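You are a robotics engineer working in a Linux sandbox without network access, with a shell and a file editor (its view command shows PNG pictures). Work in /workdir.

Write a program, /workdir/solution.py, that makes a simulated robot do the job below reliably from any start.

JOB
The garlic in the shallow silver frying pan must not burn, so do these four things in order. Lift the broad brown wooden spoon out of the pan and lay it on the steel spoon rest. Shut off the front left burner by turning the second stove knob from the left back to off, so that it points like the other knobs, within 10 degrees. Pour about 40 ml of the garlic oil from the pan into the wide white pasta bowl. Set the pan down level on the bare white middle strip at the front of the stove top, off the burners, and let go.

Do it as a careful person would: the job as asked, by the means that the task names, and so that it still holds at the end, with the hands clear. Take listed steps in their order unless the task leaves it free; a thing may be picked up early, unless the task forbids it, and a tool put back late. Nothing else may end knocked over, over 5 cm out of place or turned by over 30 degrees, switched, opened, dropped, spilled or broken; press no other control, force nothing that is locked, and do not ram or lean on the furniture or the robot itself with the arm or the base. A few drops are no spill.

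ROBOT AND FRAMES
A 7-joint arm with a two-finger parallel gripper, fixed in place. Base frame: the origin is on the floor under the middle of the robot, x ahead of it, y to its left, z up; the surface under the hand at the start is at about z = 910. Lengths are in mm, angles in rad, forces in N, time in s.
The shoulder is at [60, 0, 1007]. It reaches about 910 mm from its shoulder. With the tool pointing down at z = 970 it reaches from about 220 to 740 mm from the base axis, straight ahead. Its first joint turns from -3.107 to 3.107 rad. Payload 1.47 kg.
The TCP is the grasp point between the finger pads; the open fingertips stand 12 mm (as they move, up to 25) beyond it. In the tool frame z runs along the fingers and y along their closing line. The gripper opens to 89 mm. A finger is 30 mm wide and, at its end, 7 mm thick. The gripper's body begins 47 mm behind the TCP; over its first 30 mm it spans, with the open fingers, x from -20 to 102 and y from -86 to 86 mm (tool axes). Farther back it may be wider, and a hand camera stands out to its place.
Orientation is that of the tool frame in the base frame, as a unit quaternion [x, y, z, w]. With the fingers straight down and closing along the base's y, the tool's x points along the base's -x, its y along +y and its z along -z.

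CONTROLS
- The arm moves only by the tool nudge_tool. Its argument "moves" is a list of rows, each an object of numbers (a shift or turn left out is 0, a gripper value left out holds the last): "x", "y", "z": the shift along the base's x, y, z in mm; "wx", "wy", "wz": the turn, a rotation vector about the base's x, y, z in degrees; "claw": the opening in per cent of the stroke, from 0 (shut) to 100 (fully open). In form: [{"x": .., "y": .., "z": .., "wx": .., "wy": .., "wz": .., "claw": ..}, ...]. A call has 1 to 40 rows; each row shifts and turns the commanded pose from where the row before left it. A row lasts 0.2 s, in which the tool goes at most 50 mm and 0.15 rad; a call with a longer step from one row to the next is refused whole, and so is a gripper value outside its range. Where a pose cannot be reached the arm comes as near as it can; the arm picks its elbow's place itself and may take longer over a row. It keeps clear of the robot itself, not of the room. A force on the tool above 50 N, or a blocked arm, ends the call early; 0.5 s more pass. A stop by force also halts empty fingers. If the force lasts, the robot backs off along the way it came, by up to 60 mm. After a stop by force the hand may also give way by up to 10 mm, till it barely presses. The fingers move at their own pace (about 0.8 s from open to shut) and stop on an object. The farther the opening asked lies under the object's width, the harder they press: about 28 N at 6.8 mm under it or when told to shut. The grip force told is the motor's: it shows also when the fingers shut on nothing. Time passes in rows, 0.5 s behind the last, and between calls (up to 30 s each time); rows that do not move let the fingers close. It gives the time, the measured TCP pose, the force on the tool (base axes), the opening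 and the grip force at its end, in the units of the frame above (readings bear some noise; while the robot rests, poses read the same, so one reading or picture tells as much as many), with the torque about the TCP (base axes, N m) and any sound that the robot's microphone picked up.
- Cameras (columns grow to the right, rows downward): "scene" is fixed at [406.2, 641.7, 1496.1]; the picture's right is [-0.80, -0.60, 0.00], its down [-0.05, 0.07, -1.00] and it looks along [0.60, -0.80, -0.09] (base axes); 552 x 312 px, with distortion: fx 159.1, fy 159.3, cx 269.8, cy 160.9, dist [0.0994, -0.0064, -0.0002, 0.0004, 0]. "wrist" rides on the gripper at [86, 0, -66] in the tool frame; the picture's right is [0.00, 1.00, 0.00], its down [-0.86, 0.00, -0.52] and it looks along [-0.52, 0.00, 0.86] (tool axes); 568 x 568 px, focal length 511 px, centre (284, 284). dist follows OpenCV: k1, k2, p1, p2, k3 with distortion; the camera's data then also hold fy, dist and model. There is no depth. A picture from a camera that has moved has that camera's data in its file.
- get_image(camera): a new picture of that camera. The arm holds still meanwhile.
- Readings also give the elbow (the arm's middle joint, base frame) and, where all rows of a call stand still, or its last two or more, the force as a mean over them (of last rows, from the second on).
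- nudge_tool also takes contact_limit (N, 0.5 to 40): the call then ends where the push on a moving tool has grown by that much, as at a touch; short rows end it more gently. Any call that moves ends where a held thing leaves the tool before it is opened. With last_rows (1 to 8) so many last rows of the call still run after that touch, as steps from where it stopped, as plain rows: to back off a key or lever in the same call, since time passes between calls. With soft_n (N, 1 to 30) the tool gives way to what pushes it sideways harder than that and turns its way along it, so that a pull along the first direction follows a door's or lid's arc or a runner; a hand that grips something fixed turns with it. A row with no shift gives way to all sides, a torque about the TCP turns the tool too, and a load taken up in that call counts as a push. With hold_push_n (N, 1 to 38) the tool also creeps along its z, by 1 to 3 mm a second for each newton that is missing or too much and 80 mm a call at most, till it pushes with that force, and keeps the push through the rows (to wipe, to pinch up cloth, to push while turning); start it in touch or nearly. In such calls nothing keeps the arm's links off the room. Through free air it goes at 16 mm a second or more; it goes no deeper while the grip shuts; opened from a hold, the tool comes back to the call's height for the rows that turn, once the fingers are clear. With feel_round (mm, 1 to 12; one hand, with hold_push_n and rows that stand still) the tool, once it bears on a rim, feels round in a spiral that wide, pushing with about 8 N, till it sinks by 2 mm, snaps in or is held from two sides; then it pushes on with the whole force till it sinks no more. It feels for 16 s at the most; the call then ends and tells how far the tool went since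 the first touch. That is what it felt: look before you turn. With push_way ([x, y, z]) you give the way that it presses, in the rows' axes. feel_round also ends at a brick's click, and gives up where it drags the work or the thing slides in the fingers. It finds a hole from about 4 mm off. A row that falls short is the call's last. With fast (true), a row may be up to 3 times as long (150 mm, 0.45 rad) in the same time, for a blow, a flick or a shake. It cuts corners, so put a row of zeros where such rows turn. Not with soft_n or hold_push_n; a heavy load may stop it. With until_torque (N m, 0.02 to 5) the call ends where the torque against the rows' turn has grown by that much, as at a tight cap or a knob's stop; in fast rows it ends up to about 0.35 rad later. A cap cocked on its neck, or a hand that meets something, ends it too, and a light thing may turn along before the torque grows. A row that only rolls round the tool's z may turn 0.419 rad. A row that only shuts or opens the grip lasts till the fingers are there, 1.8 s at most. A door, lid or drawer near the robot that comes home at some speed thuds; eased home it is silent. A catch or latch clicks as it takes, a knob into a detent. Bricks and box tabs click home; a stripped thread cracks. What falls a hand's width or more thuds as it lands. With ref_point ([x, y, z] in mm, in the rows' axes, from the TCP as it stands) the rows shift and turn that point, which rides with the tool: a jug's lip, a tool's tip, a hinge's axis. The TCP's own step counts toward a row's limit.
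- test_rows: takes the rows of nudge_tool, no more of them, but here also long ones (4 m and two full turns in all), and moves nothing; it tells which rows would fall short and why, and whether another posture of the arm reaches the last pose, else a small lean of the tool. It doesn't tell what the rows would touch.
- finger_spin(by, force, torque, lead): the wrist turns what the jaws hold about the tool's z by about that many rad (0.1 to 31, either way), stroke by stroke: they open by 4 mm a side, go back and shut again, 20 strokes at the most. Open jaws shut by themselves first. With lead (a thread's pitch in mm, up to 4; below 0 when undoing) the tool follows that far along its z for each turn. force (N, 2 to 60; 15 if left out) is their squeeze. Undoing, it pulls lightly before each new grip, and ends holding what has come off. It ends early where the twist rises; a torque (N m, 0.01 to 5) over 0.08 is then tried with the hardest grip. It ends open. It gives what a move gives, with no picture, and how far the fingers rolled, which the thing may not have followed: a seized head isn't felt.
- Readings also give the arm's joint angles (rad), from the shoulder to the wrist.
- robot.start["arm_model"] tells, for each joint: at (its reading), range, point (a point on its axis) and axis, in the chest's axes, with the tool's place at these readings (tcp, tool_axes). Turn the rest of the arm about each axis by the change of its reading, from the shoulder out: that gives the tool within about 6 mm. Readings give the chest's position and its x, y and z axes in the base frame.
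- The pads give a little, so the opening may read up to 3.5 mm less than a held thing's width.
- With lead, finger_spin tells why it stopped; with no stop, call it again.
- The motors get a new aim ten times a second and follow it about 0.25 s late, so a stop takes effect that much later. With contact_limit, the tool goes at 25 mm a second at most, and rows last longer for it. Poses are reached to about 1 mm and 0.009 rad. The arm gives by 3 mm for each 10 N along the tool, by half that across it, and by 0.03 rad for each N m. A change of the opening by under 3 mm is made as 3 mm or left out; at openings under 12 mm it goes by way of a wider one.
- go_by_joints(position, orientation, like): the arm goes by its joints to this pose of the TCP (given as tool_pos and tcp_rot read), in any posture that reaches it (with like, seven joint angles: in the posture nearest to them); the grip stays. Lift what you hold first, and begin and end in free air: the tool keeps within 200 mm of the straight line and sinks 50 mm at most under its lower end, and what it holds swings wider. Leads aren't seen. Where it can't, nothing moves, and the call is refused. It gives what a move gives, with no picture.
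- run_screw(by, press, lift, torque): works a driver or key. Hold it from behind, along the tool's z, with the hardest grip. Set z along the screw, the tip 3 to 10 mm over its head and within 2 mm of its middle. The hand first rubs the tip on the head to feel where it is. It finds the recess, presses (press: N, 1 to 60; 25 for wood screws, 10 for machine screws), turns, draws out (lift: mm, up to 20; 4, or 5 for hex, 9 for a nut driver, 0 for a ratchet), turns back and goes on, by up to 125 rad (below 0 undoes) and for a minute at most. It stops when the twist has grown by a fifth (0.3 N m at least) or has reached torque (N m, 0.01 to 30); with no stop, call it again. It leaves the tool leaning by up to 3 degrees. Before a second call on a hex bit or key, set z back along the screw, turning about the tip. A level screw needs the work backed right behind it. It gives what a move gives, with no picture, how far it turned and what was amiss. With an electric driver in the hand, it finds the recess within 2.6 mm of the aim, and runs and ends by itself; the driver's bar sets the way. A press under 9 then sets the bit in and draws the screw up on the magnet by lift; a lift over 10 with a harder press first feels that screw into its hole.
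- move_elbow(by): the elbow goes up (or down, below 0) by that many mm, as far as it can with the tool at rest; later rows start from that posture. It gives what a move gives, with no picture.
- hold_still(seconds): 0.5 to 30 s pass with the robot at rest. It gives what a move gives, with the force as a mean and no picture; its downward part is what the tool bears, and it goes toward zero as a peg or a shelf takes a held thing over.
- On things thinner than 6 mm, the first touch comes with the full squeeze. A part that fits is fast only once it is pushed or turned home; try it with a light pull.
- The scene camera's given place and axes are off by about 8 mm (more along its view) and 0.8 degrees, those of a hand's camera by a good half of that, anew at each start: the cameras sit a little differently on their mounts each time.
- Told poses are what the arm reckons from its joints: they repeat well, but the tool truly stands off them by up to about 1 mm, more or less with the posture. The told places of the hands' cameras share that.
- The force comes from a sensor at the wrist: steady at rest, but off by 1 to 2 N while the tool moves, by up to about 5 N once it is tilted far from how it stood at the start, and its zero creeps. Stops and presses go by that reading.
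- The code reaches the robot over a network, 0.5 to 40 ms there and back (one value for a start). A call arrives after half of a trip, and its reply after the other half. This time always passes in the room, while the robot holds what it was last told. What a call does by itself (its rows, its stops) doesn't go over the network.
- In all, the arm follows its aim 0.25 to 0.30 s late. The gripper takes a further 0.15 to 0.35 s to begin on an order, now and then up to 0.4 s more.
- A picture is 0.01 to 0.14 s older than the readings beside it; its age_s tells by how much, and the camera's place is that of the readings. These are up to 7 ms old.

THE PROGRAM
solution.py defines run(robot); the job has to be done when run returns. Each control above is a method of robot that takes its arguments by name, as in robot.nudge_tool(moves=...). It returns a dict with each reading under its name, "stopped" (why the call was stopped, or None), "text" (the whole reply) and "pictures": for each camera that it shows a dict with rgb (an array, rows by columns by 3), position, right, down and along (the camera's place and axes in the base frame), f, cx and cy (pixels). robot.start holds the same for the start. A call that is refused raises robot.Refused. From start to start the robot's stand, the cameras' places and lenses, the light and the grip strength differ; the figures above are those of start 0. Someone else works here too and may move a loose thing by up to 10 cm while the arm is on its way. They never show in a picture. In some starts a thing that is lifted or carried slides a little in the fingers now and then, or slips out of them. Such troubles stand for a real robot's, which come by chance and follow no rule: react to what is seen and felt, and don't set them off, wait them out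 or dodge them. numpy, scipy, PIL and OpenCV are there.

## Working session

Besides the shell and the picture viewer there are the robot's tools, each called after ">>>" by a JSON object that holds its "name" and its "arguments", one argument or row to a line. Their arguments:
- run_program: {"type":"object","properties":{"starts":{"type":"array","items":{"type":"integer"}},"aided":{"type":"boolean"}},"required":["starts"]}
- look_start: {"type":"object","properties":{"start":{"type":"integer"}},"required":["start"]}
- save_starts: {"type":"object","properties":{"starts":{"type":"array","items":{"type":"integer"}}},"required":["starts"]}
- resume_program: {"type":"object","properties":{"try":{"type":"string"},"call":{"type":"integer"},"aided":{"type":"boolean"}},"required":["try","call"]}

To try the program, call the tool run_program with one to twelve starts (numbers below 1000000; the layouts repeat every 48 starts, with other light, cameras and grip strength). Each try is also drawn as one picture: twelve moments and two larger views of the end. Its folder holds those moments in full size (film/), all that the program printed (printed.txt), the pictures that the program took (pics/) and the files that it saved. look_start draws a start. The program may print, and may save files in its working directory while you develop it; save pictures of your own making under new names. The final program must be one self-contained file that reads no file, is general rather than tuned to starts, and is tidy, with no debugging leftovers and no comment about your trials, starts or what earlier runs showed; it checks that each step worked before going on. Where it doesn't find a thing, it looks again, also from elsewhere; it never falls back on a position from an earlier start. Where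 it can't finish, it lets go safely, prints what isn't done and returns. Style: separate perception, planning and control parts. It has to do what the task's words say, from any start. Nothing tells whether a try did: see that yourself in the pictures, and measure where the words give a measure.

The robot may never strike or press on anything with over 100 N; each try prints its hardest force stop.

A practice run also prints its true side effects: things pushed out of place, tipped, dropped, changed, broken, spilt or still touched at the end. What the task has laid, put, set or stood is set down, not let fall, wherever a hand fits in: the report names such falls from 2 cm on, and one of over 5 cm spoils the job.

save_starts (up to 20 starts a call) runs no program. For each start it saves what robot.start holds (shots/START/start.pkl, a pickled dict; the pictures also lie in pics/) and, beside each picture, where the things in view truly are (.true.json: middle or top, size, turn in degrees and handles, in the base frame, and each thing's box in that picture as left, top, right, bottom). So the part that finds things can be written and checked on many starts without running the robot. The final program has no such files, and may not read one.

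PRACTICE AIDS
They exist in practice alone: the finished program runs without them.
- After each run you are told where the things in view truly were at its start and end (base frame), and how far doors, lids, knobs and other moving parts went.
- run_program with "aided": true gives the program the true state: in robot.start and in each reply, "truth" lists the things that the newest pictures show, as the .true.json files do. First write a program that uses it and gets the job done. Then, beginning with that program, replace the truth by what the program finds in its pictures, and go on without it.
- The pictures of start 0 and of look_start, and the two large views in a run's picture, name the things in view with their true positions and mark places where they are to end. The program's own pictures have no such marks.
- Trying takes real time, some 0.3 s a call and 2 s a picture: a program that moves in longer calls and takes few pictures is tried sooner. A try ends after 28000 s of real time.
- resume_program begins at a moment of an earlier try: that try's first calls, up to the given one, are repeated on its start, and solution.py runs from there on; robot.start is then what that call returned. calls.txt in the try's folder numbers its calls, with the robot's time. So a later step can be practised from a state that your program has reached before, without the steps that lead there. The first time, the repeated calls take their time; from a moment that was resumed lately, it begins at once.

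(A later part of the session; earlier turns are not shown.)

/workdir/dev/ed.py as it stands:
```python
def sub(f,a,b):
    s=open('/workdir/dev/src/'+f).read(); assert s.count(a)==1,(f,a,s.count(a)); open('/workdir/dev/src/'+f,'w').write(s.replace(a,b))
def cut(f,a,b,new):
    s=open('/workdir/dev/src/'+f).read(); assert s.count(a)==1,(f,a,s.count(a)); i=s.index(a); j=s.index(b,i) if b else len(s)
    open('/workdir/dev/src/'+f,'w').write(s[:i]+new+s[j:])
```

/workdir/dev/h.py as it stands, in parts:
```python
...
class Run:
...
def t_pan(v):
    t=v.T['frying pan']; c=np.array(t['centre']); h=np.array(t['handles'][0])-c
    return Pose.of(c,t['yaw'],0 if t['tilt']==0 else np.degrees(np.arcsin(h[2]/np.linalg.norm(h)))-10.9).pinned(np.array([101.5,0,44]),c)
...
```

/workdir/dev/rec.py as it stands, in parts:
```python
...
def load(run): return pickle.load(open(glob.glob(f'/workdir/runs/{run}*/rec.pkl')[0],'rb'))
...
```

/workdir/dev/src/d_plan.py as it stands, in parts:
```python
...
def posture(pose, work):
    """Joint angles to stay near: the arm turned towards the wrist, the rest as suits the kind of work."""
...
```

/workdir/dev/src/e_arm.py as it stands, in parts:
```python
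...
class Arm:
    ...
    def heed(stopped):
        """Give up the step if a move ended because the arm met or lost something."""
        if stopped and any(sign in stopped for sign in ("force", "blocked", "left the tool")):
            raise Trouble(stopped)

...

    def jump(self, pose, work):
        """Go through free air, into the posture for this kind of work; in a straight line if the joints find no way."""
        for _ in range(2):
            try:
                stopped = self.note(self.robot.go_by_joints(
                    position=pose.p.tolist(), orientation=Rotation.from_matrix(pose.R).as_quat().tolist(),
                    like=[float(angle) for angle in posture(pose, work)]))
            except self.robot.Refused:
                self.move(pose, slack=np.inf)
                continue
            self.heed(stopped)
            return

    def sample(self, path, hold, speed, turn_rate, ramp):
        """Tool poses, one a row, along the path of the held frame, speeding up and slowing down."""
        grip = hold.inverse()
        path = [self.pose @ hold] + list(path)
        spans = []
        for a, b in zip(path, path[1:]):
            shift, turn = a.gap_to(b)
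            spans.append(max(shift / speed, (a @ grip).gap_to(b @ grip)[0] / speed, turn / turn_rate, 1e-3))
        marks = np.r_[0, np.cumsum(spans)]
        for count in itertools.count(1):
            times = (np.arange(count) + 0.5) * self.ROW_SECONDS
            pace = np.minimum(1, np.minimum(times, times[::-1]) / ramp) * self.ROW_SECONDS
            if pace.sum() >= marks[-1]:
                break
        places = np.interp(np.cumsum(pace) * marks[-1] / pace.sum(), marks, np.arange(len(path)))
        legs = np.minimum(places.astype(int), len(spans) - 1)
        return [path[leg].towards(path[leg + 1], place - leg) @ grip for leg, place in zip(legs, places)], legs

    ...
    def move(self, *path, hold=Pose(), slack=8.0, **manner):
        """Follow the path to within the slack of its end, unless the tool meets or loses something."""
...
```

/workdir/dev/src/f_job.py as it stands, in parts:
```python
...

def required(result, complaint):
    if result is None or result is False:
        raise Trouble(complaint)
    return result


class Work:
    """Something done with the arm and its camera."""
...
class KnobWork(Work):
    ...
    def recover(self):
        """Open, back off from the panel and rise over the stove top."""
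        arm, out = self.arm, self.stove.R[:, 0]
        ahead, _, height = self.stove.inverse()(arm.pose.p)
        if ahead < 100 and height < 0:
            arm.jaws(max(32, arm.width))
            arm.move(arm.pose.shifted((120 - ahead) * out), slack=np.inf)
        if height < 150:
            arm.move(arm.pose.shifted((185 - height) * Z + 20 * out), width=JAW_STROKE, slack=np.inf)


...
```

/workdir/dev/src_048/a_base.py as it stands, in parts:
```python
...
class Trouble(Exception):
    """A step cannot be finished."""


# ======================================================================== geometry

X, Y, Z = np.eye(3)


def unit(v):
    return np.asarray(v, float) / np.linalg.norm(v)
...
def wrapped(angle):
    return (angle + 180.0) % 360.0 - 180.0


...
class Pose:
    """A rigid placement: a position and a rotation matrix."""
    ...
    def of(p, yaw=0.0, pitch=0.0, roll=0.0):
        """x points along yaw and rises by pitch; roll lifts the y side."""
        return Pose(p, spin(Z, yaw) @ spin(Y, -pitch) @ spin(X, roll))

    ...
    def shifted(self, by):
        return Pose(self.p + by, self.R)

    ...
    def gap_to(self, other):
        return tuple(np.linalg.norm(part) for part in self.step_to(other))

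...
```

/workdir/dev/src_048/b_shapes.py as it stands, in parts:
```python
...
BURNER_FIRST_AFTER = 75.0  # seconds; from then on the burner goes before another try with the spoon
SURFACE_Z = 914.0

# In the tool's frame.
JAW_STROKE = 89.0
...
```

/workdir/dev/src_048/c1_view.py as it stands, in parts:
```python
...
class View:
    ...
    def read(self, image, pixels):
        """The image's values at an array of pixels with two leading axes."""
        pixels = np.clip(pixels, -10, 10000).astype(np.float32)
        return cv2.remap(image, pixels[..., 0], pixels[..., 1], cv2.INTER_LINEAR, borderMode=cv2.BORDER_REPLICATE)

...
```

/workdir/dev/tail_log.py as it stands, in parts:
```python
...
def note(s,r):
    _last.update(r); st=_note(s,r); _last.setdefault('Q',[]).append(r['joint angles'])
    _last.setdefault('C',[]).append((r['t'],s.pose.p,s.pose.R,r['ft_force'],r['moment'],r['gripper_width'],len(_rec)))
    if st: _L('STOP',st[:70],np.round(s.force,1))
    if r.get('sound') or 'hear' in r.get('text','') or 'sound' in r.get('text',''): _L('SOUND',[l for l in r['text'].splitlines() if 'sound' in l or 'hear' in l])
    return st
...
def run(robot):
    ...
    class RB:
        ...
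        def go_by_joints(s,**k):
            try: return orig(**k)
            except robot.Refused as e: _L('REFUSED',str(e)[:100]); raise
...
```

>>> {"name": "run_program", "arguments": {
  "starts": [106,107,108,109,110,111],
  "aided": true
}}

```text
start 106: the program ran to its end; ended at 197 s after 176 calls; force stops 0; side effects: spilled 70 ml or g; something was spilt; picture: runs/050_start106/film.png
truly, at the start (base frame, mm): wooden spoon middle [369.0, -452.0, 985.0], turned 147.0 degrees; spoon rest middle [252.0, -711.0, 930.0], turned -91.0 degrees; front left burner knob middle [485.0, -303.0, 838.0], turned to 90.0 degrees (shut 0.0, open 165.0); frying pan middle [408.0, -429.0, 978.0], turned 152.0 degrees; pasta bowl middle [62.0, -469.0, 956.0], turned 180.0 degrees; stove middle strip top [281.0, -435.0, 914.0], turned 180.0 degrees; burner grate middle [62.0, -473.0, 922.0], turned 180.0 degrees; oven knob middle [283.0, -303.0, 838.0], turned to 0.0 degrees (shut 0.0, open 265.0); front right burner knob middle [81.0, -303.0, 838.0], turned to 0.0 degrees (shut 0.0, open 165.0); stock pot lid middle [62.0, -699.0, 1094.0], turned -90.0 degrees
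truly, at the end (base frame, mm): wooden spoon middle [240.0, -705.0, 944.0], turned 95.0 degrees; spoon rest middle [252.0, -711.0, 930.0], turned -91.0 degrees; front left burner knob middle [485.0, -303.0, 838.0], turned to -0.0 degrees (shut 0.0, open 165.0); pasta bowl middle [62.0, -469.0, 956.0], turned 180.0 degrees; stove middle strip top [281.0, -435.0, 914.0], turned 180.0 degrees; burner grate middle [501.0, -472.0, 922.0], turned 180.0 degrees; oven knob middle [283.0, -303.0, 838.0], turned to 0.0 degrees (shut 0.0, open 265.0); back left burner knob middle [585.0, -303.0, 838.0], turned to 0.0 degrees (shut 0.0, open 165.0)
truly, parts that move: front left burner knob turns from 0 (shut) to 165 (open) degrees: 90 at the start, -0 to 90.9 on the way, -0 at the end; oven knob turns from 0 (shut) to 265 (open) degrees: 0 at the start, 0 to 0 on the way, 0 at the end; front right burner knob turns from 0 (shut) to 165 (open) degrees: 0 at the start, 0 to 0 on the way, 0 at the end; back left burner knob turns from 0 (shut) to 165 (open) degrees: 0 at the start, 0 to 0 on the way, 0 at the end; oven door turns from 0 (shut) to 88 (open) degrees: -0 at the start, -0 to -0 on the way, -0 at the end
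Done: the spoon lies on its rest
Done: the knob points 1 degrees from off
Trouble: the pan was not found
Trouble: the pan was not found
Trouble: the pan was not found
Trouble: the pan was not found
Trouble: the pan was not found
Trouble: the pan was not found
Trouble: the pan was not found
Not done: pouring the oil
Not done: setting the pan on the strip

start 107: the program ran to its end; ended at 194 s after 129 calls; force stops 0; side effects: none; picture: runs/050_start107/film.png
truly, at the start (base frame, mm): wooden spoon middle [369.0, -552.0, 985.0], turned 147.0 degrees; spoon rest middle [252.0, -811.0, 930.0], turned -91.0 degrees; front left burner knob middle [485.0, -403.0, 838.0], turned to 90.0 degrees (shut 0.0, open 165.0); frying pan middle [408.0, -529.0, 978.0], turned 152.0 degrees; pasta bowl middle [62.0, -569.0, 956.0], turned 180.0 degrees; stove middle strip top [281.0, -535.0, 914.0], turned 180.0 degrees
truly, at the end (base frame, mm): wooden spoon middle [239.0, -804.0, 944.0], turned 94.0 degrees; spoon rest middle [252.0, -811.0, 930.0], turned -91.0 degrees; front left burner knob middle [485.0, -403.0, 838.0], turned to -0.0 degrees (shut 0.0, open 165.0); frying pan middle [231.0, -427.0, 958.0], turned 121.0 degrees; pasta bowl middle [62.0, -569.0, 956.0], turned -180.0 degrees; stove middle strip top [281.0, -535.0, 914.0], turned 180.0 degrees; oven knob middle [283.0, -403.0, 838.0], turned to 0.0 degrees (shut 0.0, open 265.0)
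truly, parts that move: front left burner knob turns from 0 (shut) to 165 (open) degrees: 90 at the start, -0 to 93.6 on the way, -0 at the end; oven knob turns from 0 (shut) to 265 (open) degrees: 0 at the start, 0 to 0 on the way, 0 at the end; back left burner knob turns from 0 (shut) to 165 (open) degrees: 0 at the start, 0 to 0 on the way, 0 at the end; front right burner knob turns from 0 (shut) to 165 (open) degrees: 0 at the start, 0 to 0 on the way, 0 at the end; back right burner knob turns from 0 (shut) to 165 (open) degrees: 0 at the start, 0 to 0 on the way, 0 at the end; oven door turns from 0 (shut) to 88 (open) degrees: -0 at the start, -0 to -0 on the way, -0 at the end
Done: the spoon lies on its rest
Done: the knob points -1 degrees from off
Done: the bowl holds about 38 ml
Done: the pan stands on the strip

start 108: the program ran to its end; ended at 183 s after 125 calls; force stops 0; side effects: none; picture: runs/050_start108/film.png
truly, at the start (base frame, mm): wooden spoon middle [419.0, -452.0, 985.0], turned 147.0 degrees; spoon rest middle [302.0, -711.0, 930.0], turned -91.0 degrees; front left burner knob middle [535.0, -303.0, 838.0], turned to 90.0 degrees (shut 0.0, open 165.0); frying pan middle [458.0, -429.0, 978.0], turned 152.0 degrees; pasta bowl middle [112.0, -469.0, 956.0], turned 180.0 degrees; stove middle strip top [331.0, -435.0, 914.0], turned 180.0 degrees; burner grate middle [112.0, -472.0, 922.0], turned 180.0 degrees; stock pot lid middle [112.0, -699.0, 1094.0], turned -90.0 degrees; front right burner knob middle [131.0, -303.0, 838.0], turned to 0.0 degrees (shut 0.0, open 165.0); stock pot middle [112.0, -699.0, 1003.0], turned -90.0 degrees; burner grate middle [112.0, -696.0, 922.0], turned 0.0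 degrees
truly, at the end (base frame, mm): wooden spoon middle [291.0, -705.0, 944.0], turned 94.0 degrees; spoon rest middle [302.0, -711.0, 930.0], turned -91.0 degrees; front left burner knob middle [535.0, -303.0, 838.0], turned to -0.0 degrees (shut 0.0, open 165.0); frying pan middle [281.0, -326.0, 958.0], turned 123.0 degrees; pasta bowl middle [112.0, -469.0, 956.0], turned -180.0 degrees; stove middle strip top [331.0, -435.0, 914.0], turned 180.0 degrees; oven knob middle [333.0, -303.0, 838.0], turned to 0.0 degrees (shut 0.0, open 265.0)
truly, parts that move: front left burner knob turns from 0 (shut) to 165 (open) degrees: 90 at the start, -0 to 92.1 on the way, -0 at the end; front right burner knob turns from 0 (shut) to 165 (open) degrees: 0 at the start, 0 to 0 on the way, 0 at the end; oven knob turns from 0 (shut) to 265 (open) degrees: 0 at the start, 0 to 0 on the way, 0 at the end; back left burner knob turns from 0 (shut) to 165 (open) degrees: 0 at the start, 0 to 0 on the way, 0 at the end; oven door turns from 0 (shut) to 88 (open) degrees: -0 at the start, -0 to -0 on the way, -0 at the end; back right burner knob turns from 0 (shut) to 165 (open) degrees: 0 at the start, 0 to 0 on the way, 0 at the end
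Done: the spoon lies on its rest
Done: the knob points 2 degrees from off
Done: the bowl holds about 42 ml
Done: the pan stands on the strip

start 109: the program ran to its end; ended at 183 s after 125 calls; force stops 0; side effects: none; picture: runs/050_start109/film.png
truly, at the start (base frame, mm): wooden spoon middle [469.0, -502.0, 985.0], turned 147.0 degrees; spoon rest middle [352.0, -761.0, 930.0], turned -91.0 degrees; front left burner knob middle [585.0, -353.0, 838.0], turned to 90.0 degrees (shut 0.0, open 165.0); frying pan middle [508.0, -479.0, 978.0], turned 152.0 degrees; pasta bowl middle [162.0, -519.0, 956.0], turned 180.0 degrees; stove middle strip top [381.0, -485.0, 914.0], turned 180.0 degrees
truly, at the end (base frame, mm): wooden spoon middle [341.0, -754.0, 944.0], turned 94.0 degrees; spoon rest middle [352.0, -761.0, 930.0], turned -91.0 degrees; front left burner knob middle [585.0, -353.0, 838.0], turned to -0.0 degrees (shut 0.0, open 165.0); frying pan middle [325.0, -377.0, 958.0], turned 121.0 degrees; pasta bowl middle [162.0, -519.0, 956.0], turned 180.0 degrees; stove middle strip top [381.0, -485.0, 914.0], turned 180.0 degrees; oven knob middle [383.0, -353.0, 838.0], turned to 0.0 degrees (shut 0.0, open 265.0)
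truly, parts that move: front left burner knob turns from 0 (shut) to 165 (open) degrees: 90 at the start, -0 to 92 on the way, -0 at the end; oven knob turns from 0 (shut) to 265 (open) degrees: 0 at the start, 0 to 0 on the way, 0 at the end; back left burner knob turns from 0 (shut) to 165 (open) degrees: 0 at the start, 0 to 0 on the way, 0 at the end; front right burner knob turns from 0 (shut) to 165 (open) degrees: 0 at the start, 0 to 0 on the way, 0 at the end; back right burner knob turns from 0 (shut) to 165 (open) degrees: 0 at the start, 0 to 0 on the way, 0 at the end; oven door turns from 0 (shut) to 88 (open) degrees: -0 at the start, -0 to -0 on the way, -0 at the end
Done: the spoon lies on its rest
Done: the knob points 2 degrees from off
Done: the bowl holds about 44 ml
Done: the pan stands on the strip

start 110: the program ran to its end; ended at 203 s after 137 calls; force stops 0; side effects: none; picture: runs/050_start110/film.png
truly, at the start (base frame, mm): wooden spoon middle [419.0, -502.0, 985.0], turned 147.0 degrees; spoon rest middle [302.0, -761.0, 930.0], turned -91.0 degrees; front left burner knob middle [535.0, -353.0, 838.0], turned to 90.0 degrees (shut 0.0, open 165.0); frying pan middle [458.0, -479.0, 978.0], turned 152.0 degrees; pasta bowl middle [112.0, -519.0, 956.0], turned 180.0 degrees; stove middle strip top [331.0, -485.0, 914.0], turned 180.0 degrees
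truly, at the end (base frame, mm): wooden spoon middle [289.0, -754.0, 944.0], turned 94.0 degrees; spoon rest middle [302.0, -761.0, 930.0], turned -91.0 degrees; front left burner knob middle [535.0, -353.0, 838.0], turned to -0.0 degrees (shut 0.0, open 165.0); frying pan middle [282.0, -376.0, 958.0], turned 122.0 degrees; pasta bowl middle [112.0, -519.0, 956.0], turned 180.0 degrees; stove middle strip top [331.0, -485.0, 914.0], turned 180.0 degrees; oven knob middle [333.0, -353.0, 838.0], turned to 0.0 degrees (shut 0.0, open 265.0)
truly, parts that move: front left burner knob turns from 0 (shut) to 165 (open) degrees: 90 at the start, -0 to 92.4 on the way, -0 at the end; hood light knob turns from 0 (shut) to 90 (open) degrees: 90 at the start, 90 to 90 on the way, 90 at the end; oven knob turns from 0 (shut) to 265 (open) degrees: 0 at the start, 0 to 0 on the way, 0 at the end; back left burner knob turns from 0 (shut) to 165 (open) degrees: 0 at the start, 0 to 0 on the way, 0 at the end; front right burner knob turns from 0 (shut) to 165 (open) degrees: 0 at the start, 0 to 0 on the way, 0 at the end; back right burner knob turns from 0 (shut) to 165 (open) degrees: 0 at the start, 0 to 0 on the way, 0 at the end; oven door turns from 0 (shut) to 88 (open) degrees: -0 at the start, -0 to -0 on the way, -0 at the end
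Done: the spoon lies on its rest
Done: the knob points 1 degrees from off
Done: the bowl holds about 41 ml
Done: the pan stands on the strip

start 111: the program ran to its end; ended at 202 s after 176 calls; force stops 0; side effects: frying pan tipped; frying pan on the floor; spilled 89 ml or g; frying pan was dropped, not set down; something was spilt; picture: runs/050_start111/film.png
truly, at the start (base frame, mm): wooden spoon middle [369.0, -452.0, 985.0], turned 147.0 degrees; spoon rest middle [252.0, -711.0, 930.0], turned -91.0 degrees; front left burner knob middle [485.0, -303.0, 838.0], turned to 90.0 degrees (shut 0.0, open 165.0); frying pan middle [408.0, -429.0, 978.0], turned 152.0 degrees; pasta bowl middle [62.0, -469.0, 956.0], turned 180.0 degrees; stove middle strip top [281.0, -435.0, 914.0], turned 180.0 degrees; burner grate middle [62.0, -473.0, 922.0], turned 180.0 degrees; back right burner knob middle [-19.0, -303.0, 838.0], turned to 0.0 degrees (shut 0.0, open 165.0); front right burner knob middle [81.0, -303.0, 838.0], turned to 0.0 degrees (shut 0.0, open 165.0); stock pot lid middle [62.0, -699.0, 1094.0], turned -90.0 degrees
truly, at the end (base frame, mm): wooden spoon middle [239.0, -706.0, 944.0], turned 94.0 degrees; spoon rest middle [252.0, -711.0, 930.0], turned -91.0 degrees; front left burner knob middle [485.0, -303.0, 838.0], turned to -0.0 degrees (shut 0.0, open 165.0); frying pan middle [665.0, 33.0, 23.0], turned -173.0 degrees; pasta bowl middle [62.0, -469.0, 956.0], turned 180.0 degrees; stove middle strip top [281.0, -435.0, 914.0], turned 180.0 degrees; burner grate middle [501.0, -470.0, 922.0], turned 180.0 degrees; oven knob middle [283.0, -303.0, 838.0], turned to 0.0 degrees (shut 0.0, open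 265.0); back left burner knob middle [585.0, -303.0, 838.0], turned to 0.0 degrees (shut 0.0, open 165.0)
truly, parts that move: front left burner knob turns from 0 (shut) to 165 (open) degrees: 90 at the start, -0 to 90 on the way, -0 at the end; back right burner knob turns from 0 (shut) to 165 (open) degrees: 0 at the start, 0 to 0 on the way, 0 at the end; front right burner knob turns from 0 (shut) to 165 (open) degrees: 0 at the start, 0 to 0 on the way, 0 at the end; oven knob turns from 0 (shut) to 265 (open) degrees: 0 at the start, 0 to 0 on the way, 0 at the end; back left burner knob turns from 0 (shut) to 165 (open) degrees: 0 at the start, 0 to 0 on the way, 0 at the end; oven door turns from 0 (shut) to 88 (open) degrees: -0 at the start, -0 to -0 on the way, -0 at the end
Done: the spoon lies on its rest
Done: the knob points 2 degrees from off
Trouble: the pan was not found
Trouble: the pan was not found
Trouble: the pan was not found
Trouble: the pan was not found
Trouble: the pan was not found
Trouble: the pan was not found
Trouble: the pan was not found
Not done: pouring the oil
Not done: setting the pan on the strip
```

```bash
cd /workdir; for s in 106 111; do grep -n -A14 "find_knob" runs/050_start$s/log.txt | tail -16 | cut -c1-150; python3 - <<E
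import pickle,numpy as np
np.set_printoptions(precision=2,suppress=True,linewidth=200)
R=pickle.load(open('/workdir/runs/050_start$s/rec.pkl','rb'))
for i,r in enumerate(R[:22]): print(i,r['tag'],r['t'],[(t['centre'],t['yaw']) for t in r['truth'] if t['name']=='frying pan'],r['tool'][0].round())
E
done
```

```text
23-64.9 STOP stopped in row 19: the torque grew by the amount asked; the commanded  [-2.5  1.6 -0.6]
24:68.3 #16 find_knob KNOB 0.68/0.40 64 OK [ 485.5 -308.6  838.1] -0.1 89.2 90.0 w 32.3 fz -0.6
25-77.5 #19 find_bowl BOWL 0.93/0.30 109 OK [  61.2 -470.   934. ] 0.0 0.0 0.0 w 88.8 fz -0.3
26-77.5 #19 find_pan PAN_HANDLE 0.23/0.55 104 NO [ 521.4 -434.2  934.4] 127.5 0.0 0.0 w 88.8 fz -0.3
27-84.4 #22 find_pan PAN_HANDLE 0.22/0.55 145 NO [ 538.3 -474.9  934.7] 130.5 0.0 0.0 w 88.8 fz 0.0
28-91.1 #25 find_pan PAN_HANDLE 0.33/0.55 162 NO [ 440.7 -588.2  934.2] 168.4 0.0 0.0 w 88.8 fz -0.4
29-96.6 #28 find_bowl BOWL 0.93/0.30 110 OK [  61.  -470.1  934. ] 0.0 0.0 0.0 w 88.8 fz -0.4
30-96.6 #28 find_pan PAN_HANDLE 0.16/0.55 147 NO [ 537.8 -474.9  934.5] 137.5 0.0 0.0 w 88.8 fz -0.4
31-102.1 #31 find_pan PAN_HANDLE 0.40/0.55 191 NO [ 451.7 -576.5  934. ] 175.2 0.0 0.0 w 88.8 fz 0.1
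32-107.3 #34 find_pan PAN_HANDLE 0.36/0.55 162 NO [ 441.  -588.5  934.2] 168.0 0.0 0.0 w 88.8 fz -0.6
33-112.8 #37 find_bowl BOWL 0.93/0.30 110 OK [  60.8 -469.6  934. ] 0.0 0.0 0.0 w 88.8 fz -0.4
34-112.8 #37 find_pan PAN_HANDLE 0.22/0.55 145 NO [ 538.2 -474.7  934.6] 130.1 0.0 0.0 w 88.8 fz -0.4
35-119.7 #40 find_pan PAN_HANDLE 0.21/0.55 147 NO [ 538.7 -476.2  934.2] 129.8 0.0 0.0 w 88.8 fz -0.3
36-124.9 #43 find_pan PAN_HANDLE 0.35/0.55 164 NO [ 440.8 -588.6  934. ] 168.1 0.0 0.0 w 88.8 fz -0.5
37-130.4 #46 find_bowl BOWL 0.94/0.30 110 OK [  61.2 -470.1  934. ] 0.0 0.0 0.0 w 88.8 fz -0.1
38-130.4 #46 find_pan PAN_HANDLE 0.21/0.55 146 NO [ 538.  -476.6  934.3] 128.7 0.0 0.0 w 88.8 fz -0.1
0 visit<survey 3.1 [([408.0, -429.0, 978.0], 152.0)] [  41. -474. 1320.]
1 visit<survey 4.1 [([408.0, -429.0, 978.0], 152.0)] [ 261. -398. 1319.]
2 visit<look_over 6.4 [([408.0, -429.0, 978.0], 152.0)] [ 158. -420. 1286.]
3 visit<look_over 8.2 [([408.0, -429.0, 978.0], 152.0)] [ 231. -486. 1217.]
4 visit<look_over 10.5 [([408.0, -429.0, 978.0], 152.0)] [ 390. -256. 1204.]
5 visit<look_over 12.7 [([408.0, -429.0, 978.0], 152.0)] [ 339. -363. 1276.]
6 visit<look_over 14.6 [([408.0, -429.0, 978.0], 152.0)] [ 209. -434. 1190.]
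7 pick_up<lay_on_rest 21.6 [([408.0, -429.0, 978.0], 152.0)] [ 294. -397. 1129.]
8 carry<pick_up 30.9 [([408.0, -429.0, 978.0], 152.0)] [ 255. -406. 1099.]
9 carry<bring_over 34.7 [([408.0, -429.0, 978.0], 152.0)] [ 214. -303. 1090.]
10 carry<bring_over 37.9 [([408.0, -429.0, 978.0], 152.0)] [ 234. -571. 1008.]
11 carry<put_down 39.8 [([408.0, -429.0, 978.0], 152.0)] [ 235. -570.  965.]
12 visit<lay_on_rest 46.9 [([408.0, -429.0, 978.0], 152.0)] [ 219. -481. 1201.]
13 visit<find 51.6 [([792.0, 223.0, 117.0], -162.0)] [476. -60. 995.]
14 visit<shut_off 53.5 [([775.0, 228.0, 44.0], -167.0)] [ 444. -180.  867.]
15 shut_off<persist 55.5 [([777.0, 236.0, 44.0], -169.0)] [ 486. -224.  838.]
16 shut_off<persist 68.3 [([777.0, 236.0, 44.0], -169.0)] [ 485. -188.  838.]
17 visit<find 74.0 [([777.0, 236.0, 44.0], -169.0)] [ 280. -380. 1246.]
18 visit<find 75.7 [([777.0, 236.0, 44.0], -169.0)] [ 412. -352. 1262.]
19 visit<find 77.5 [([777.0, 236.0, 44.0], -169.0)] [ 465. -255. 1209.]
20 visit<find 80.2 [([777.0, 236.0, 44.0], -169.0)] [ 281. -380. 1246.]
21 visit<find 82.7 [([777.0, 236.0, 44.0], -169.0)] [ 411. -353. 1263.]
23-65.6 STOP stopped in row 19: the torque grew by the amount asked; the commanded  [-2.1  0.1  1.1]
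24:69.4 #16 find_knob KNOB 0.68/0.40 64 OK [ 485.  -308.8  838.2] -0.1 88.2 90.0 w 32.0 fz 0.8
25-78.8 #19 find_bowl BOWL 0.94/0.30 137 OK [  59.9 -470.9  934. ] 0.0 0.0 0.0 w 88.3 fz 0.7
26-78.8 #19 find_pan PAN_HANDLE 0.19/0.55 115 NO [ 528.  -424.1  933.7] 134.9 0.0 0.0 w 88.3 fz 0.7
27-84.5 #22 find_pan PAN_HANDLE 0.26/0.55 118 NO [ 529.  -424.9  934.3] 134.8 0.0 0.0 w 88.3 fz 0.8
28-89.9 #25 find_pan PAN_HANDLE 0.22/0.55 108 NO [ 521.7 -413.4  933.8] 139.7 0.0 0.0 w 88.3 fz 0.4
29-95.5 #28 find_bowl BOWL 0.95/0.30 136 OK [  60.3 -471.1  934. ] 0.0 0.0 0.0 w 88.3 fz 0.9
30-95.5 #28 find_pan PAN_HANDLE 0.25/0.55 124 NO [ 541.8 -424.5  934.3] 136.7 0.0 0.0 w 88.3 fz 0.9
31-102.7 #31 find_pan PAN_HANDLE 0.25/0.55 117 NO [ 529.1 -423.8  934.2] 134.8 0.0 0.0 w 88.3 fz 0.8
32-108.1 #34 find_pan PAN_HANDLE 0.17/0.55 118 NO [ 526.5 -413.   933.2] 147.0 0.0 0.0 w 88.3 fz 0.6
33-113.7 #37 find_bowl BOWL 0.94/0.30 137 OK [  60.2 -470.3  934. ] 0.0 0.0 0.0 w 88.3 fz 0.8
34-113.7 #37 find_pan PAN_HANDLE 0.23/0.55 102 NO [ 536.7 -429.9  933.2] 129.8 0.0 0.0 w 88.3 fz 0.8
35-120.9 #40 find_pan PAN_HANDLE 0.23/0.55 129 NO [ 527.5 -441.2  933.8] 131.4 0.0 0.0 w 88.3 fz 0.8
36-127.2 #43 find_pan PAN_HANDLE 0.20/0.55 120 NO [ 526.8 -426.1  933.3] 139.0 0.0 0.0 w 88.3 fz 0.7
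37-133.6 #46 find_bowl BOWL 0.95/0.30 137 OK [  60.3 -470.8  934. ] 0.0 0.0 0.0 w 88.3 fz 0.8
38-133.6 #46 find_pan PAN_HANDLE 0.26/0.55 125 NO [ 536.7 -429.5  933.4] 135.2 0.0 0.0 w 88.3 fz 0.8
0 visit<survey 2.5 [([408.0, -429.0, 978.0], 152.0)] [  17. -475. 1319.]
1 visit<survey 3.6 [([408.0, -429.0, 978.0], 152.0)] [ 239. -411. 1319.]
2 visit<look_over 5.8 [([408.0, -429.0, 978.0], 152.0)] [ 161. -442. 1285.]
3 visit<look_over 7.6 [([408.0, -429.0, 978.0], 152.0)] [ 232. -508. 1218.]
4 visit<look_over 10.0 [([408.0, -429.0, 978.0], 152.0)] [ 391. -278. 1204.]
5 visit<look_over 12.2 [([408.0, -429.0, 978.0], 152.0)] [ 341. -386. 1276.]
6 visit<look_over 14.2 [([408.0, -429.0, 978.0], 152.0)] [ 210. -456. 1190.]
7 pick_up<lay_on_rest 21.2 [([408.0, -429.0, 978.0], 152.0)] [ 293. -398. 1129.]
8 carry<pick_up 30.9 [([408.0, -429.0, 978.0], 152.0)] [ 254. -406. 1100.]
9 carry<bring_over 34.8 [([408.0, -429.0, 978.0], 152.0)] [ 216. -305. 1092.]
10 carry<bring_over 38.0 [([408.0, -429.0, 978.0], 152.0)] [ 234. -574. 1008.]
11 carry<put_down 39.9 [([408.0, -429.0, 978.0], 152.0)] [ 235. -572.  966.]
12 visit<lay_on_rest 47.4 [([408.0, -429.0, 978.0], 152.0)] [ 217. -484. 1200.]
13 visit<find 52.1 [([665.0, 33.0, 23.0], -173.0)] [476. -64. 995.]
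14 visit<shut_off 54.1 [([665.0, 33.0, 23.0], -173.0)] [ 446. -183.  866.]
15 shut_off<persist 56.2 [([665.0, 33.0, 23.0], -173.0)] [ 486. -223.  840.]
16 shut_off<persist 69.4 [([665.0, 33.0, 23.0], -173.0)] [ 485. -186.  838.]
17 visit<find 75.2 [([665.0, 33.0, 23.0], -173.0)] [ 279. -382. 1246.]
18 visit<find 77.0 [([665.0, 33.0, 23.0], -173.0)] [ 411. -356. 1262.]
19 visit<find 78.8 [([665.0, 33.0, 23.0], -173.0)] [ 464. -258. 1210.]
20 visit<find 80.9 [([665.0, 33.0, 23.0], -173.0)] [ 278. -383. 1246.]
21 visit<find 82.7 [([665.0, 33.0, 23.0], -173.0)] [ 412. -356. 1263.]
```

View /workdir/runs/050_start111/film.png

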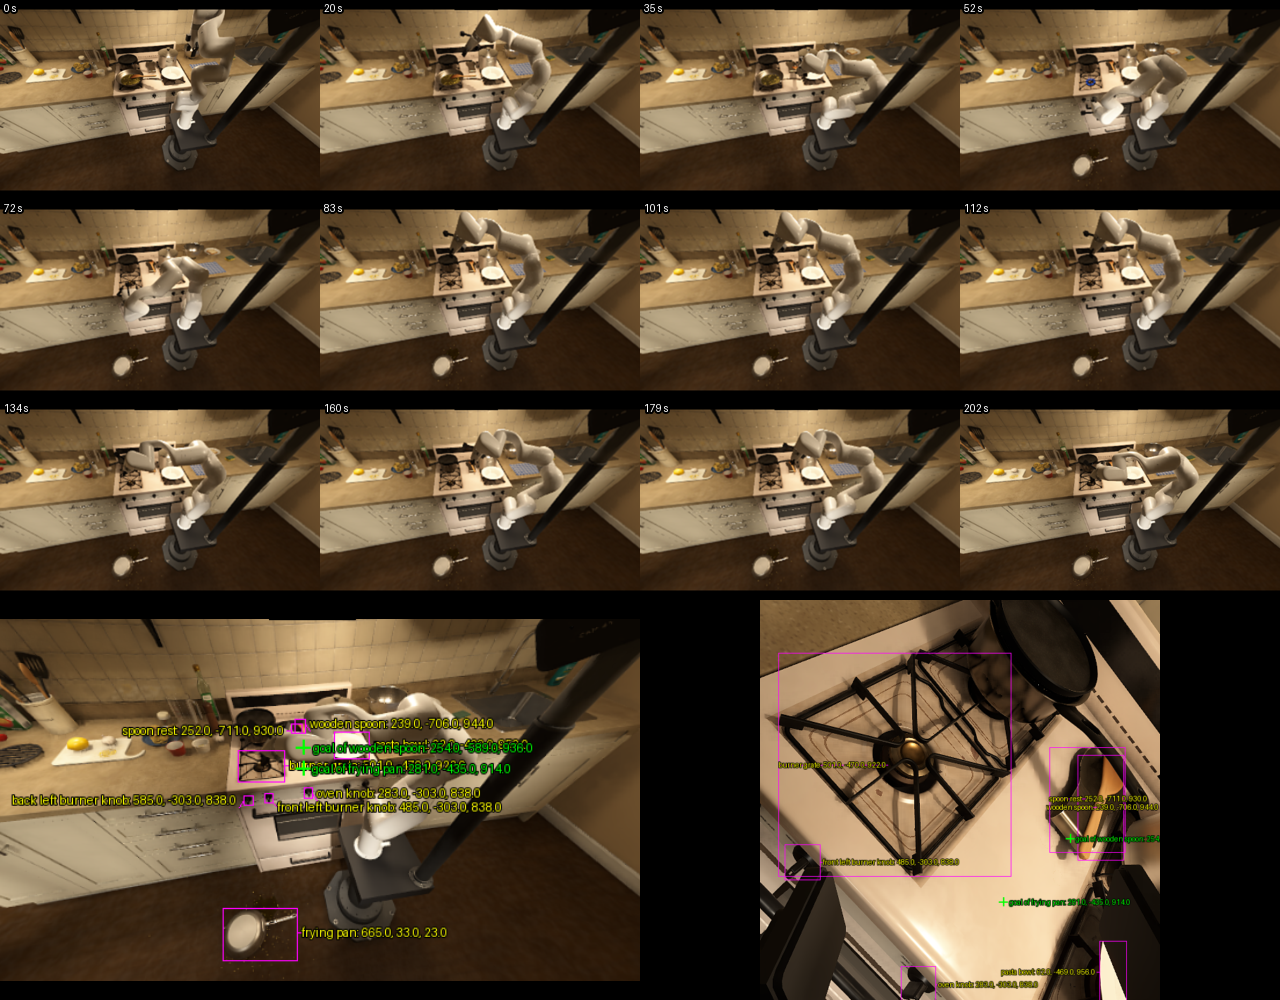

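```bash
cd /workdir/dev; cat kin.py; python3 - <<'E'
from ed import *
cut('e_arm.py','    def jump(','    def sample','''    def jump(self, pose, work):
        """Go up, across into the posture for this kind of work, and down. Joint moves stray, so they stay high."""
        def raised(place):
            return place.shifted(max(0.0, TRANSIT_Z - place.p[2]) * Z)

        if self.pose.p[2] < TRANSIT_Z - 25:
            self.move(raised(self.pose), slack=25)
        above = raised(pose)
        for _ in range(2):
            try:
                self.heed(self.note(self.robot.go_by_joints(
                    position=above.p.tolist(), orientation=Rotation.from_matrix(above.R).as_quat().tolist(),
                    like=[float(angle) for angle in posture(pose, work)])))
                break
            except self.robot.Refused:
                self.move(above, slack=np.inf)
        if pose.p[2] < TRANSIT_Z:
            required(bool(np.dot(self.pose.gap_to(above), (1, 2)) < 25), "the arm does not reach its goal")
            self.move(pose, slack=np.inf)

''')
sub('b_shapes.py','SURFACE_Z = 914.0\n','SURFACE_Z = 914.0\nTRANSIT_Z = SURFACE_Z + 310\n')
sub('f_job.py','''def required(result, complaint):
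    if result is None or result is False:
        raise Trouble(complaint)
    return result


''','')
sub('a_base.py','''    """A step cannot be finished."""

''','''    """A step cannot be finished."""


def required(result, complaint):
    if result is None or result is False:
        raise Trouble(complaint)
    return result

''')
sub('f_job.py','''        if height < 150:
            arm.move(arm.pose.shifted((185 - height) * Z + 20 * out), width=JAW_STROKE, slack=np.inf)''','''        if arm.pose.p[2] < TRANSIT_Z - 25:
            arm.move(arm.pose.shifted((TRANSIT_Z - arm.pose.p[2]) * Z + 20 * out), width=JAW_STROKE, slack=np.inf)''')
s=open('tail_log.py').read()
s=s.replace("r['gripper_width'],len(_rec)))","r['gripper_width'],len(_rec),r['joint angles'],_last.pop('J',0)))").replace("            try: return orig(**k)","            try: r=orig(**k); _last['J']=1; return r")
open('tail_log.py','w').write(s)
E
python3 build.py log
python3 - <<'E'
import pickle,numpy as np
np.set_printoptions(precision=2,suppress=True,linewidth=200)
from h import *
np.set_printoptions(precision=2,suppress=True,linewidth=200)
for n in (107,108,109,110):
    r=Run('050_start%d'%n); C=pickle.load(open(r.dir+'/calls.pkl','rb')); print(n)
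    k=[i for i,c in enumerate(C) if 25<c[5]<45 and c[0]>80][0]; F0,M0=np.array(C[k-1][3]),np.array(C[k-1][4]); print('  base',F0,M0,np.array(C[k-4][3]),np.array(C[k-4][4]))
    for i,v in enumerate(r.v):
        if v.tag.startswith('carry') and v.r['t']>80:
            tp=t_pan(v); F=np.array(v.r['F'])-C[k-4][3]; M=np.array(v.r['M'])-C[k-4][4]
            if tp.pitch>5: continue
            arm=np.cross(F,M)/(F@F)*1000; com=v.tool.p+np.array([M[1],-M[0],0])/-F[2]*1000
            d=(com-tp.p)@Pose.of((0,0,0),tp.yaw).R
            print('  ',i,v.jaw_width,F,M,'com',d[:2].round(1),'az err %.1f'%wrapped(np.degrees(np.arctan2(-M[0],M[1]))-np.degrees(np.arctan2(*(tp([30,0,0])-v.tool.p)[1::-1]))))
E
```

```text
import numpy as np,pickle
from scipy.spatial.transform import Rotation as Rot
from scipy.optimize import least_squares
from lib import *
def rodr(a,t):
    K=np.array([[0,-a[2],a[1]],[a[2],0,-a[0]],[-a[1],a[0],0]]); return np.eye(3)+np.sin(t)*K+(1-np.cos(t))*K@K
class Kin:
    def __init__(s,start):
        m=start['arm_model']; c=np.array(start['chest position'])
        s.at=np.array(m['at']); s.lim=np.array(m['range']); s.pt=np.array(m['point'])+c; s.ax=np.array([unit(a) for a in m['axis']])
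        s.tcp=np.array(m['tcp'])+c; s.R0=Rot.from_matrix(np.array(m['tool_axes']).T).as_matrix()
    def fk(s,q,full=False):
        R=np.eye(3); t=np.zeros(3); P=[];A=[]
        for i in range(7):
            P.append(R@s.pt[i]+t); A.append(R@s.ax[i])
            Ri=rodr(s.ax[i],q[i]-s.at[i]); t=t+R@(s.pt[i]-Ri@s.pt[i]); R=R@Ri
        if full: return R@s.tcp+t,R@s.R0,np.array(P),np.array(A)
        return R@s.tcp+t,R@s.R0
    def ik(s,p,R,q0,it=60,margin=0.03):
        q=np.array(q0,float)
        for _ in range(it):
            pc,Rc,P,A=s.fk(q,True)
            e=np.r_[(p-pc)/300,Rot.from_matrix(R@Rc.T).as_rotvec()]
            if np.abs(e).max()<3e-4: return q,True
            J=np.vstack([np.cross(A,pc-P).T/300,A.T])
            free=np.ones(7,bool)
            for _ in range(3):
                Jf=J*free; dq=Jf.T@np.linalg.solve(Jf@Jf.T+1e-3*np.eye(6),e)
                dq*=min(1,0.4/np.abs(dq).max())
                bad=free&((q+dq<s.lim[:,0]+margin)|(q+dq>s.lim[:,1]-margin))
                if not bad.any(): break
                free&=~bad
            q=np.clip(q+dq,s.lim[:,0]+margin,s.lim[:,1]-margin)
        return q,False
K=Kin(pickle.load(open('/workdir/shots/0/start.pkl','rb')))
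if __name__=='__main__':
    np.set_printoptions(precision=2,suppress=True,linewidth=200)
    print(K.fk([-1.98,-1.57,1.6,1.82,0.37,1.42,2.92]))
    print(K.fk(np.zeros(7),True))
    print(K.fk([0,0,0,1,0,0,0],True))
1389 lines
107
  base [ 0.4 -0.6  0.1] [ 0.02  0.01 -0.11] [ 0.6 -0.4  0.2] [ 0.04  0.01 -0.13]
   23 35.9 [-0.1 -0.2 -9.8] [0.97 1.58 0.01] com [27.8  3.5] az err -1.1
   24 35.9 [ -0.1   0.3 -10.3] [0.89 1.6  0.04] com [35.9 -1.6] az err 0.5
   25 35.9 [ -0.2   0.4 -10.5] [1.5  1.02 0.06] com [40.6 -1.8] az err 0.5
   31 35.6 [  0.    0.5 -10.1] [1.7  0.54 0.09] com [36.4  2.5] az err -0.9
   32 35.6 [  0.2  -0.2 -10.2] [ 1.52  1.02 -0.03] com [35.6 -1.5] az err 0.4
   38 35.1 [ -0.2   0.  -10.1] [1.71 0.58 0.03] com [35.2 -1.1] az err 0.3
   39 35.1 [ 0.   0.1 -9.8] [1.69 0.99 0.  ] com [14.8  9.2] az err -2.6
   40 35.1 [-0.5  0.1 -9.8] [1.56 0.88 0.02] com [33.2  1.4] az err -0.5
   41 35.1 [ -0.1   0.  -10.1] [1.54 0.93 0.02] com [37.4 -3.8] az err 1.2
   42 35.1 [ -0.1   0.1 -10. ] [1.57 0.87 0.02] com [33.8  0.4] az err -0.2
108
  base [-0.3 -3.2 -1.7] [-0.21  0.07 -0.1 ] [-0.2 -3.1 -2.2] [-0.29  0.08 -0.09]
   22 37.2 [  0.   -0.1 -10.2] [ 1.08  1.66 -0.03] com [22.6  4.7] az err -1.3
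   23 37.2 [ 0.1  0.1 -9.8] [ 1.    1.58 -0.01] com [25.1  4.3] az err -1.2
   24 37.2 [-0.8  0.8 -7.8] [ 1.76  0.89 -0.06] com [-34.9  30.2] az err -6.1
   30 36.8 [-0.4  0.9 -7.1] [ 2.13  0.39 -0.14] com [-84.9  45.8] az err -7.4
   31 36.8 [-0.5  0.6 -8.5] [ 1.74  1.   -0.07] com [-20.2  15.1] az err -3.0
   37 36.3 [-0.3  1.  -6.7] [ 2.11  0.37 -0.13] com [-98.6  50.9] az err -7.8
   38 36.3 [-0.1  0.5 -8.4] [ 1.79  1.   -0.14] com [-27.1  19.1] az err -3.8
   39 36.3 [-0.2  0.9 -8. ] [ 1.86  0.86 -0.1 ] com [-36.1  23.8] az err -4.7
   40 36.3 [-0.4  0.5 -8.1] [ 1.88  0.87 -0.1 ] com [-36.3  23.2] az err -4.5
   41 36.3 [-0.3  0.6 -7.7] [ 1.9   0.82 -0.12] com [-50.4  31.5] az err -5.9
109
  base [1.2 0.9 3.5] [ 0.5  -0.12 -0.16] [1.2 0.8 3.6] [ 0.5  -0.11 -0.16]
   22 38.1 [  0.4   0.2 -10.4] [ 0.82  1.52 -0.01] com [ 49.8 -10.9] az err 3.4
   23 38.1 [  0.1   0.2 -10.6] [ 0.91  1.62 -0.01] com [39.7 -5.3] az err 1.6
   24 38.1 [ -0.1  -0.8 -12.1] [1.29 0.96 0.05] com [ 81.  -10.3] az err 3.4
   30 37.2 [  0.2  -0.2 -11.9] [1.41 0.53 0.09] com [92.2 -7.7] az err 2.5
   31 37.2 [  0.4   0.1 -11. ] [1.36 0.94 0.1 ] com [68.9 -3.4] az err 0.7
   37 37.2 [  0.2  -0.5 -11.9] [1.39 0.53 0.06] com [94.5 -8.6] az err 2.9
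   38 37.2 [  0.1  -0.6 -11. ] [ 1.28  0.95 -0.01] com [75.1 -8.4] az err 2.7
   39 37.2 [  0.   -0.2 -11.3] [1.29 0.9  0.05] com [ 81.9 -12.3] az err 4.5
   40 40.0 [ 0.5 -0.1 -8.7] [0.83 0.69 0.13] com [ 99.5 -25.7] az err 11.5
   41 39.3 [ 2.3  0.  -9. ] [0.77 0.69 0.52] com [106.5 -27.8] az err 12.7
110
  base [-1.8  2.3  0.1] [0.14 0.45 0.01] [0.4 0.8 0.1] [ 0.03  0.03 -0.06]
   28 36.3 [ -0.2   0.  -10.4] [0.9  1.59 0.05] com [41.6 -4.6] az err 1.4
   29 36.3 [ -0.2  -0.3 -10.5] [0.91 1.58 0.05] com [39.8 -4.2] az err 1.3
   30 36.3 [ -0.2  -0.2 -10.7] [1.49 1.04 0.1 ] com [44.7 -4.6] az err 1.4
   36 35.9 [ -0.3  -0.3 -10.9] [1.64 0.63 0.13] com [53.8 -8.9] az err 2.9
   37 35.9 [ -0.3   0.2 -10.5] [1.47 1.   0.13] com [45.8 -4.1] az err 1.2
   43 35.7 [ -0.1  -0.1 -10.8] [1.62 0.64 0.13] com [ 53.7 -10.4] az err 3.4
   44 35.7 [  0.    0.2 -10.9] [1.44 1.06 0.12] com [ 51.3 -10.6] az err 3.4
   45 35.7 [ -0.2  -0.1 -10.4] [1.48 0.94 0.12] com [49.3 -8.4] az err 2.7
   46 35.7 [ -0.2  -0.2 -10.5] [1.49 0.93 0.11] com [50.7 -7.8] az err 2.5
   47 35.7 [  0.   -0.1 -10.5] [1.48 0.91 0.09] com [50. -8.] az err 2.5
```

```bash
cd /workdir/dev; wc -l src/*.py; ls ../runs | tail -20
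```

```text
  113 src/a_base.py
   40 src/b_shapes.py
  103 src/c1_view.py
  137 src/c20_fit.py
   47 src/c22_outlines.py
   56 src/c25_cal.py
  143 src/c3_find.py
   66 src/c4_follow.py
  141 src/d_plan.py
  182 src/e_arm.py
  320 src/f_job.py
 1348 total
046_start16
047_start12
047_start13
047_start14
047_start15
047_start16
048_start100
048_start101
049_start101
049_start102
049_start103
049_start104
049_start105
049_start106
050_start106
050_start107
050_start108
050_start109
050_start110
050_start111
```

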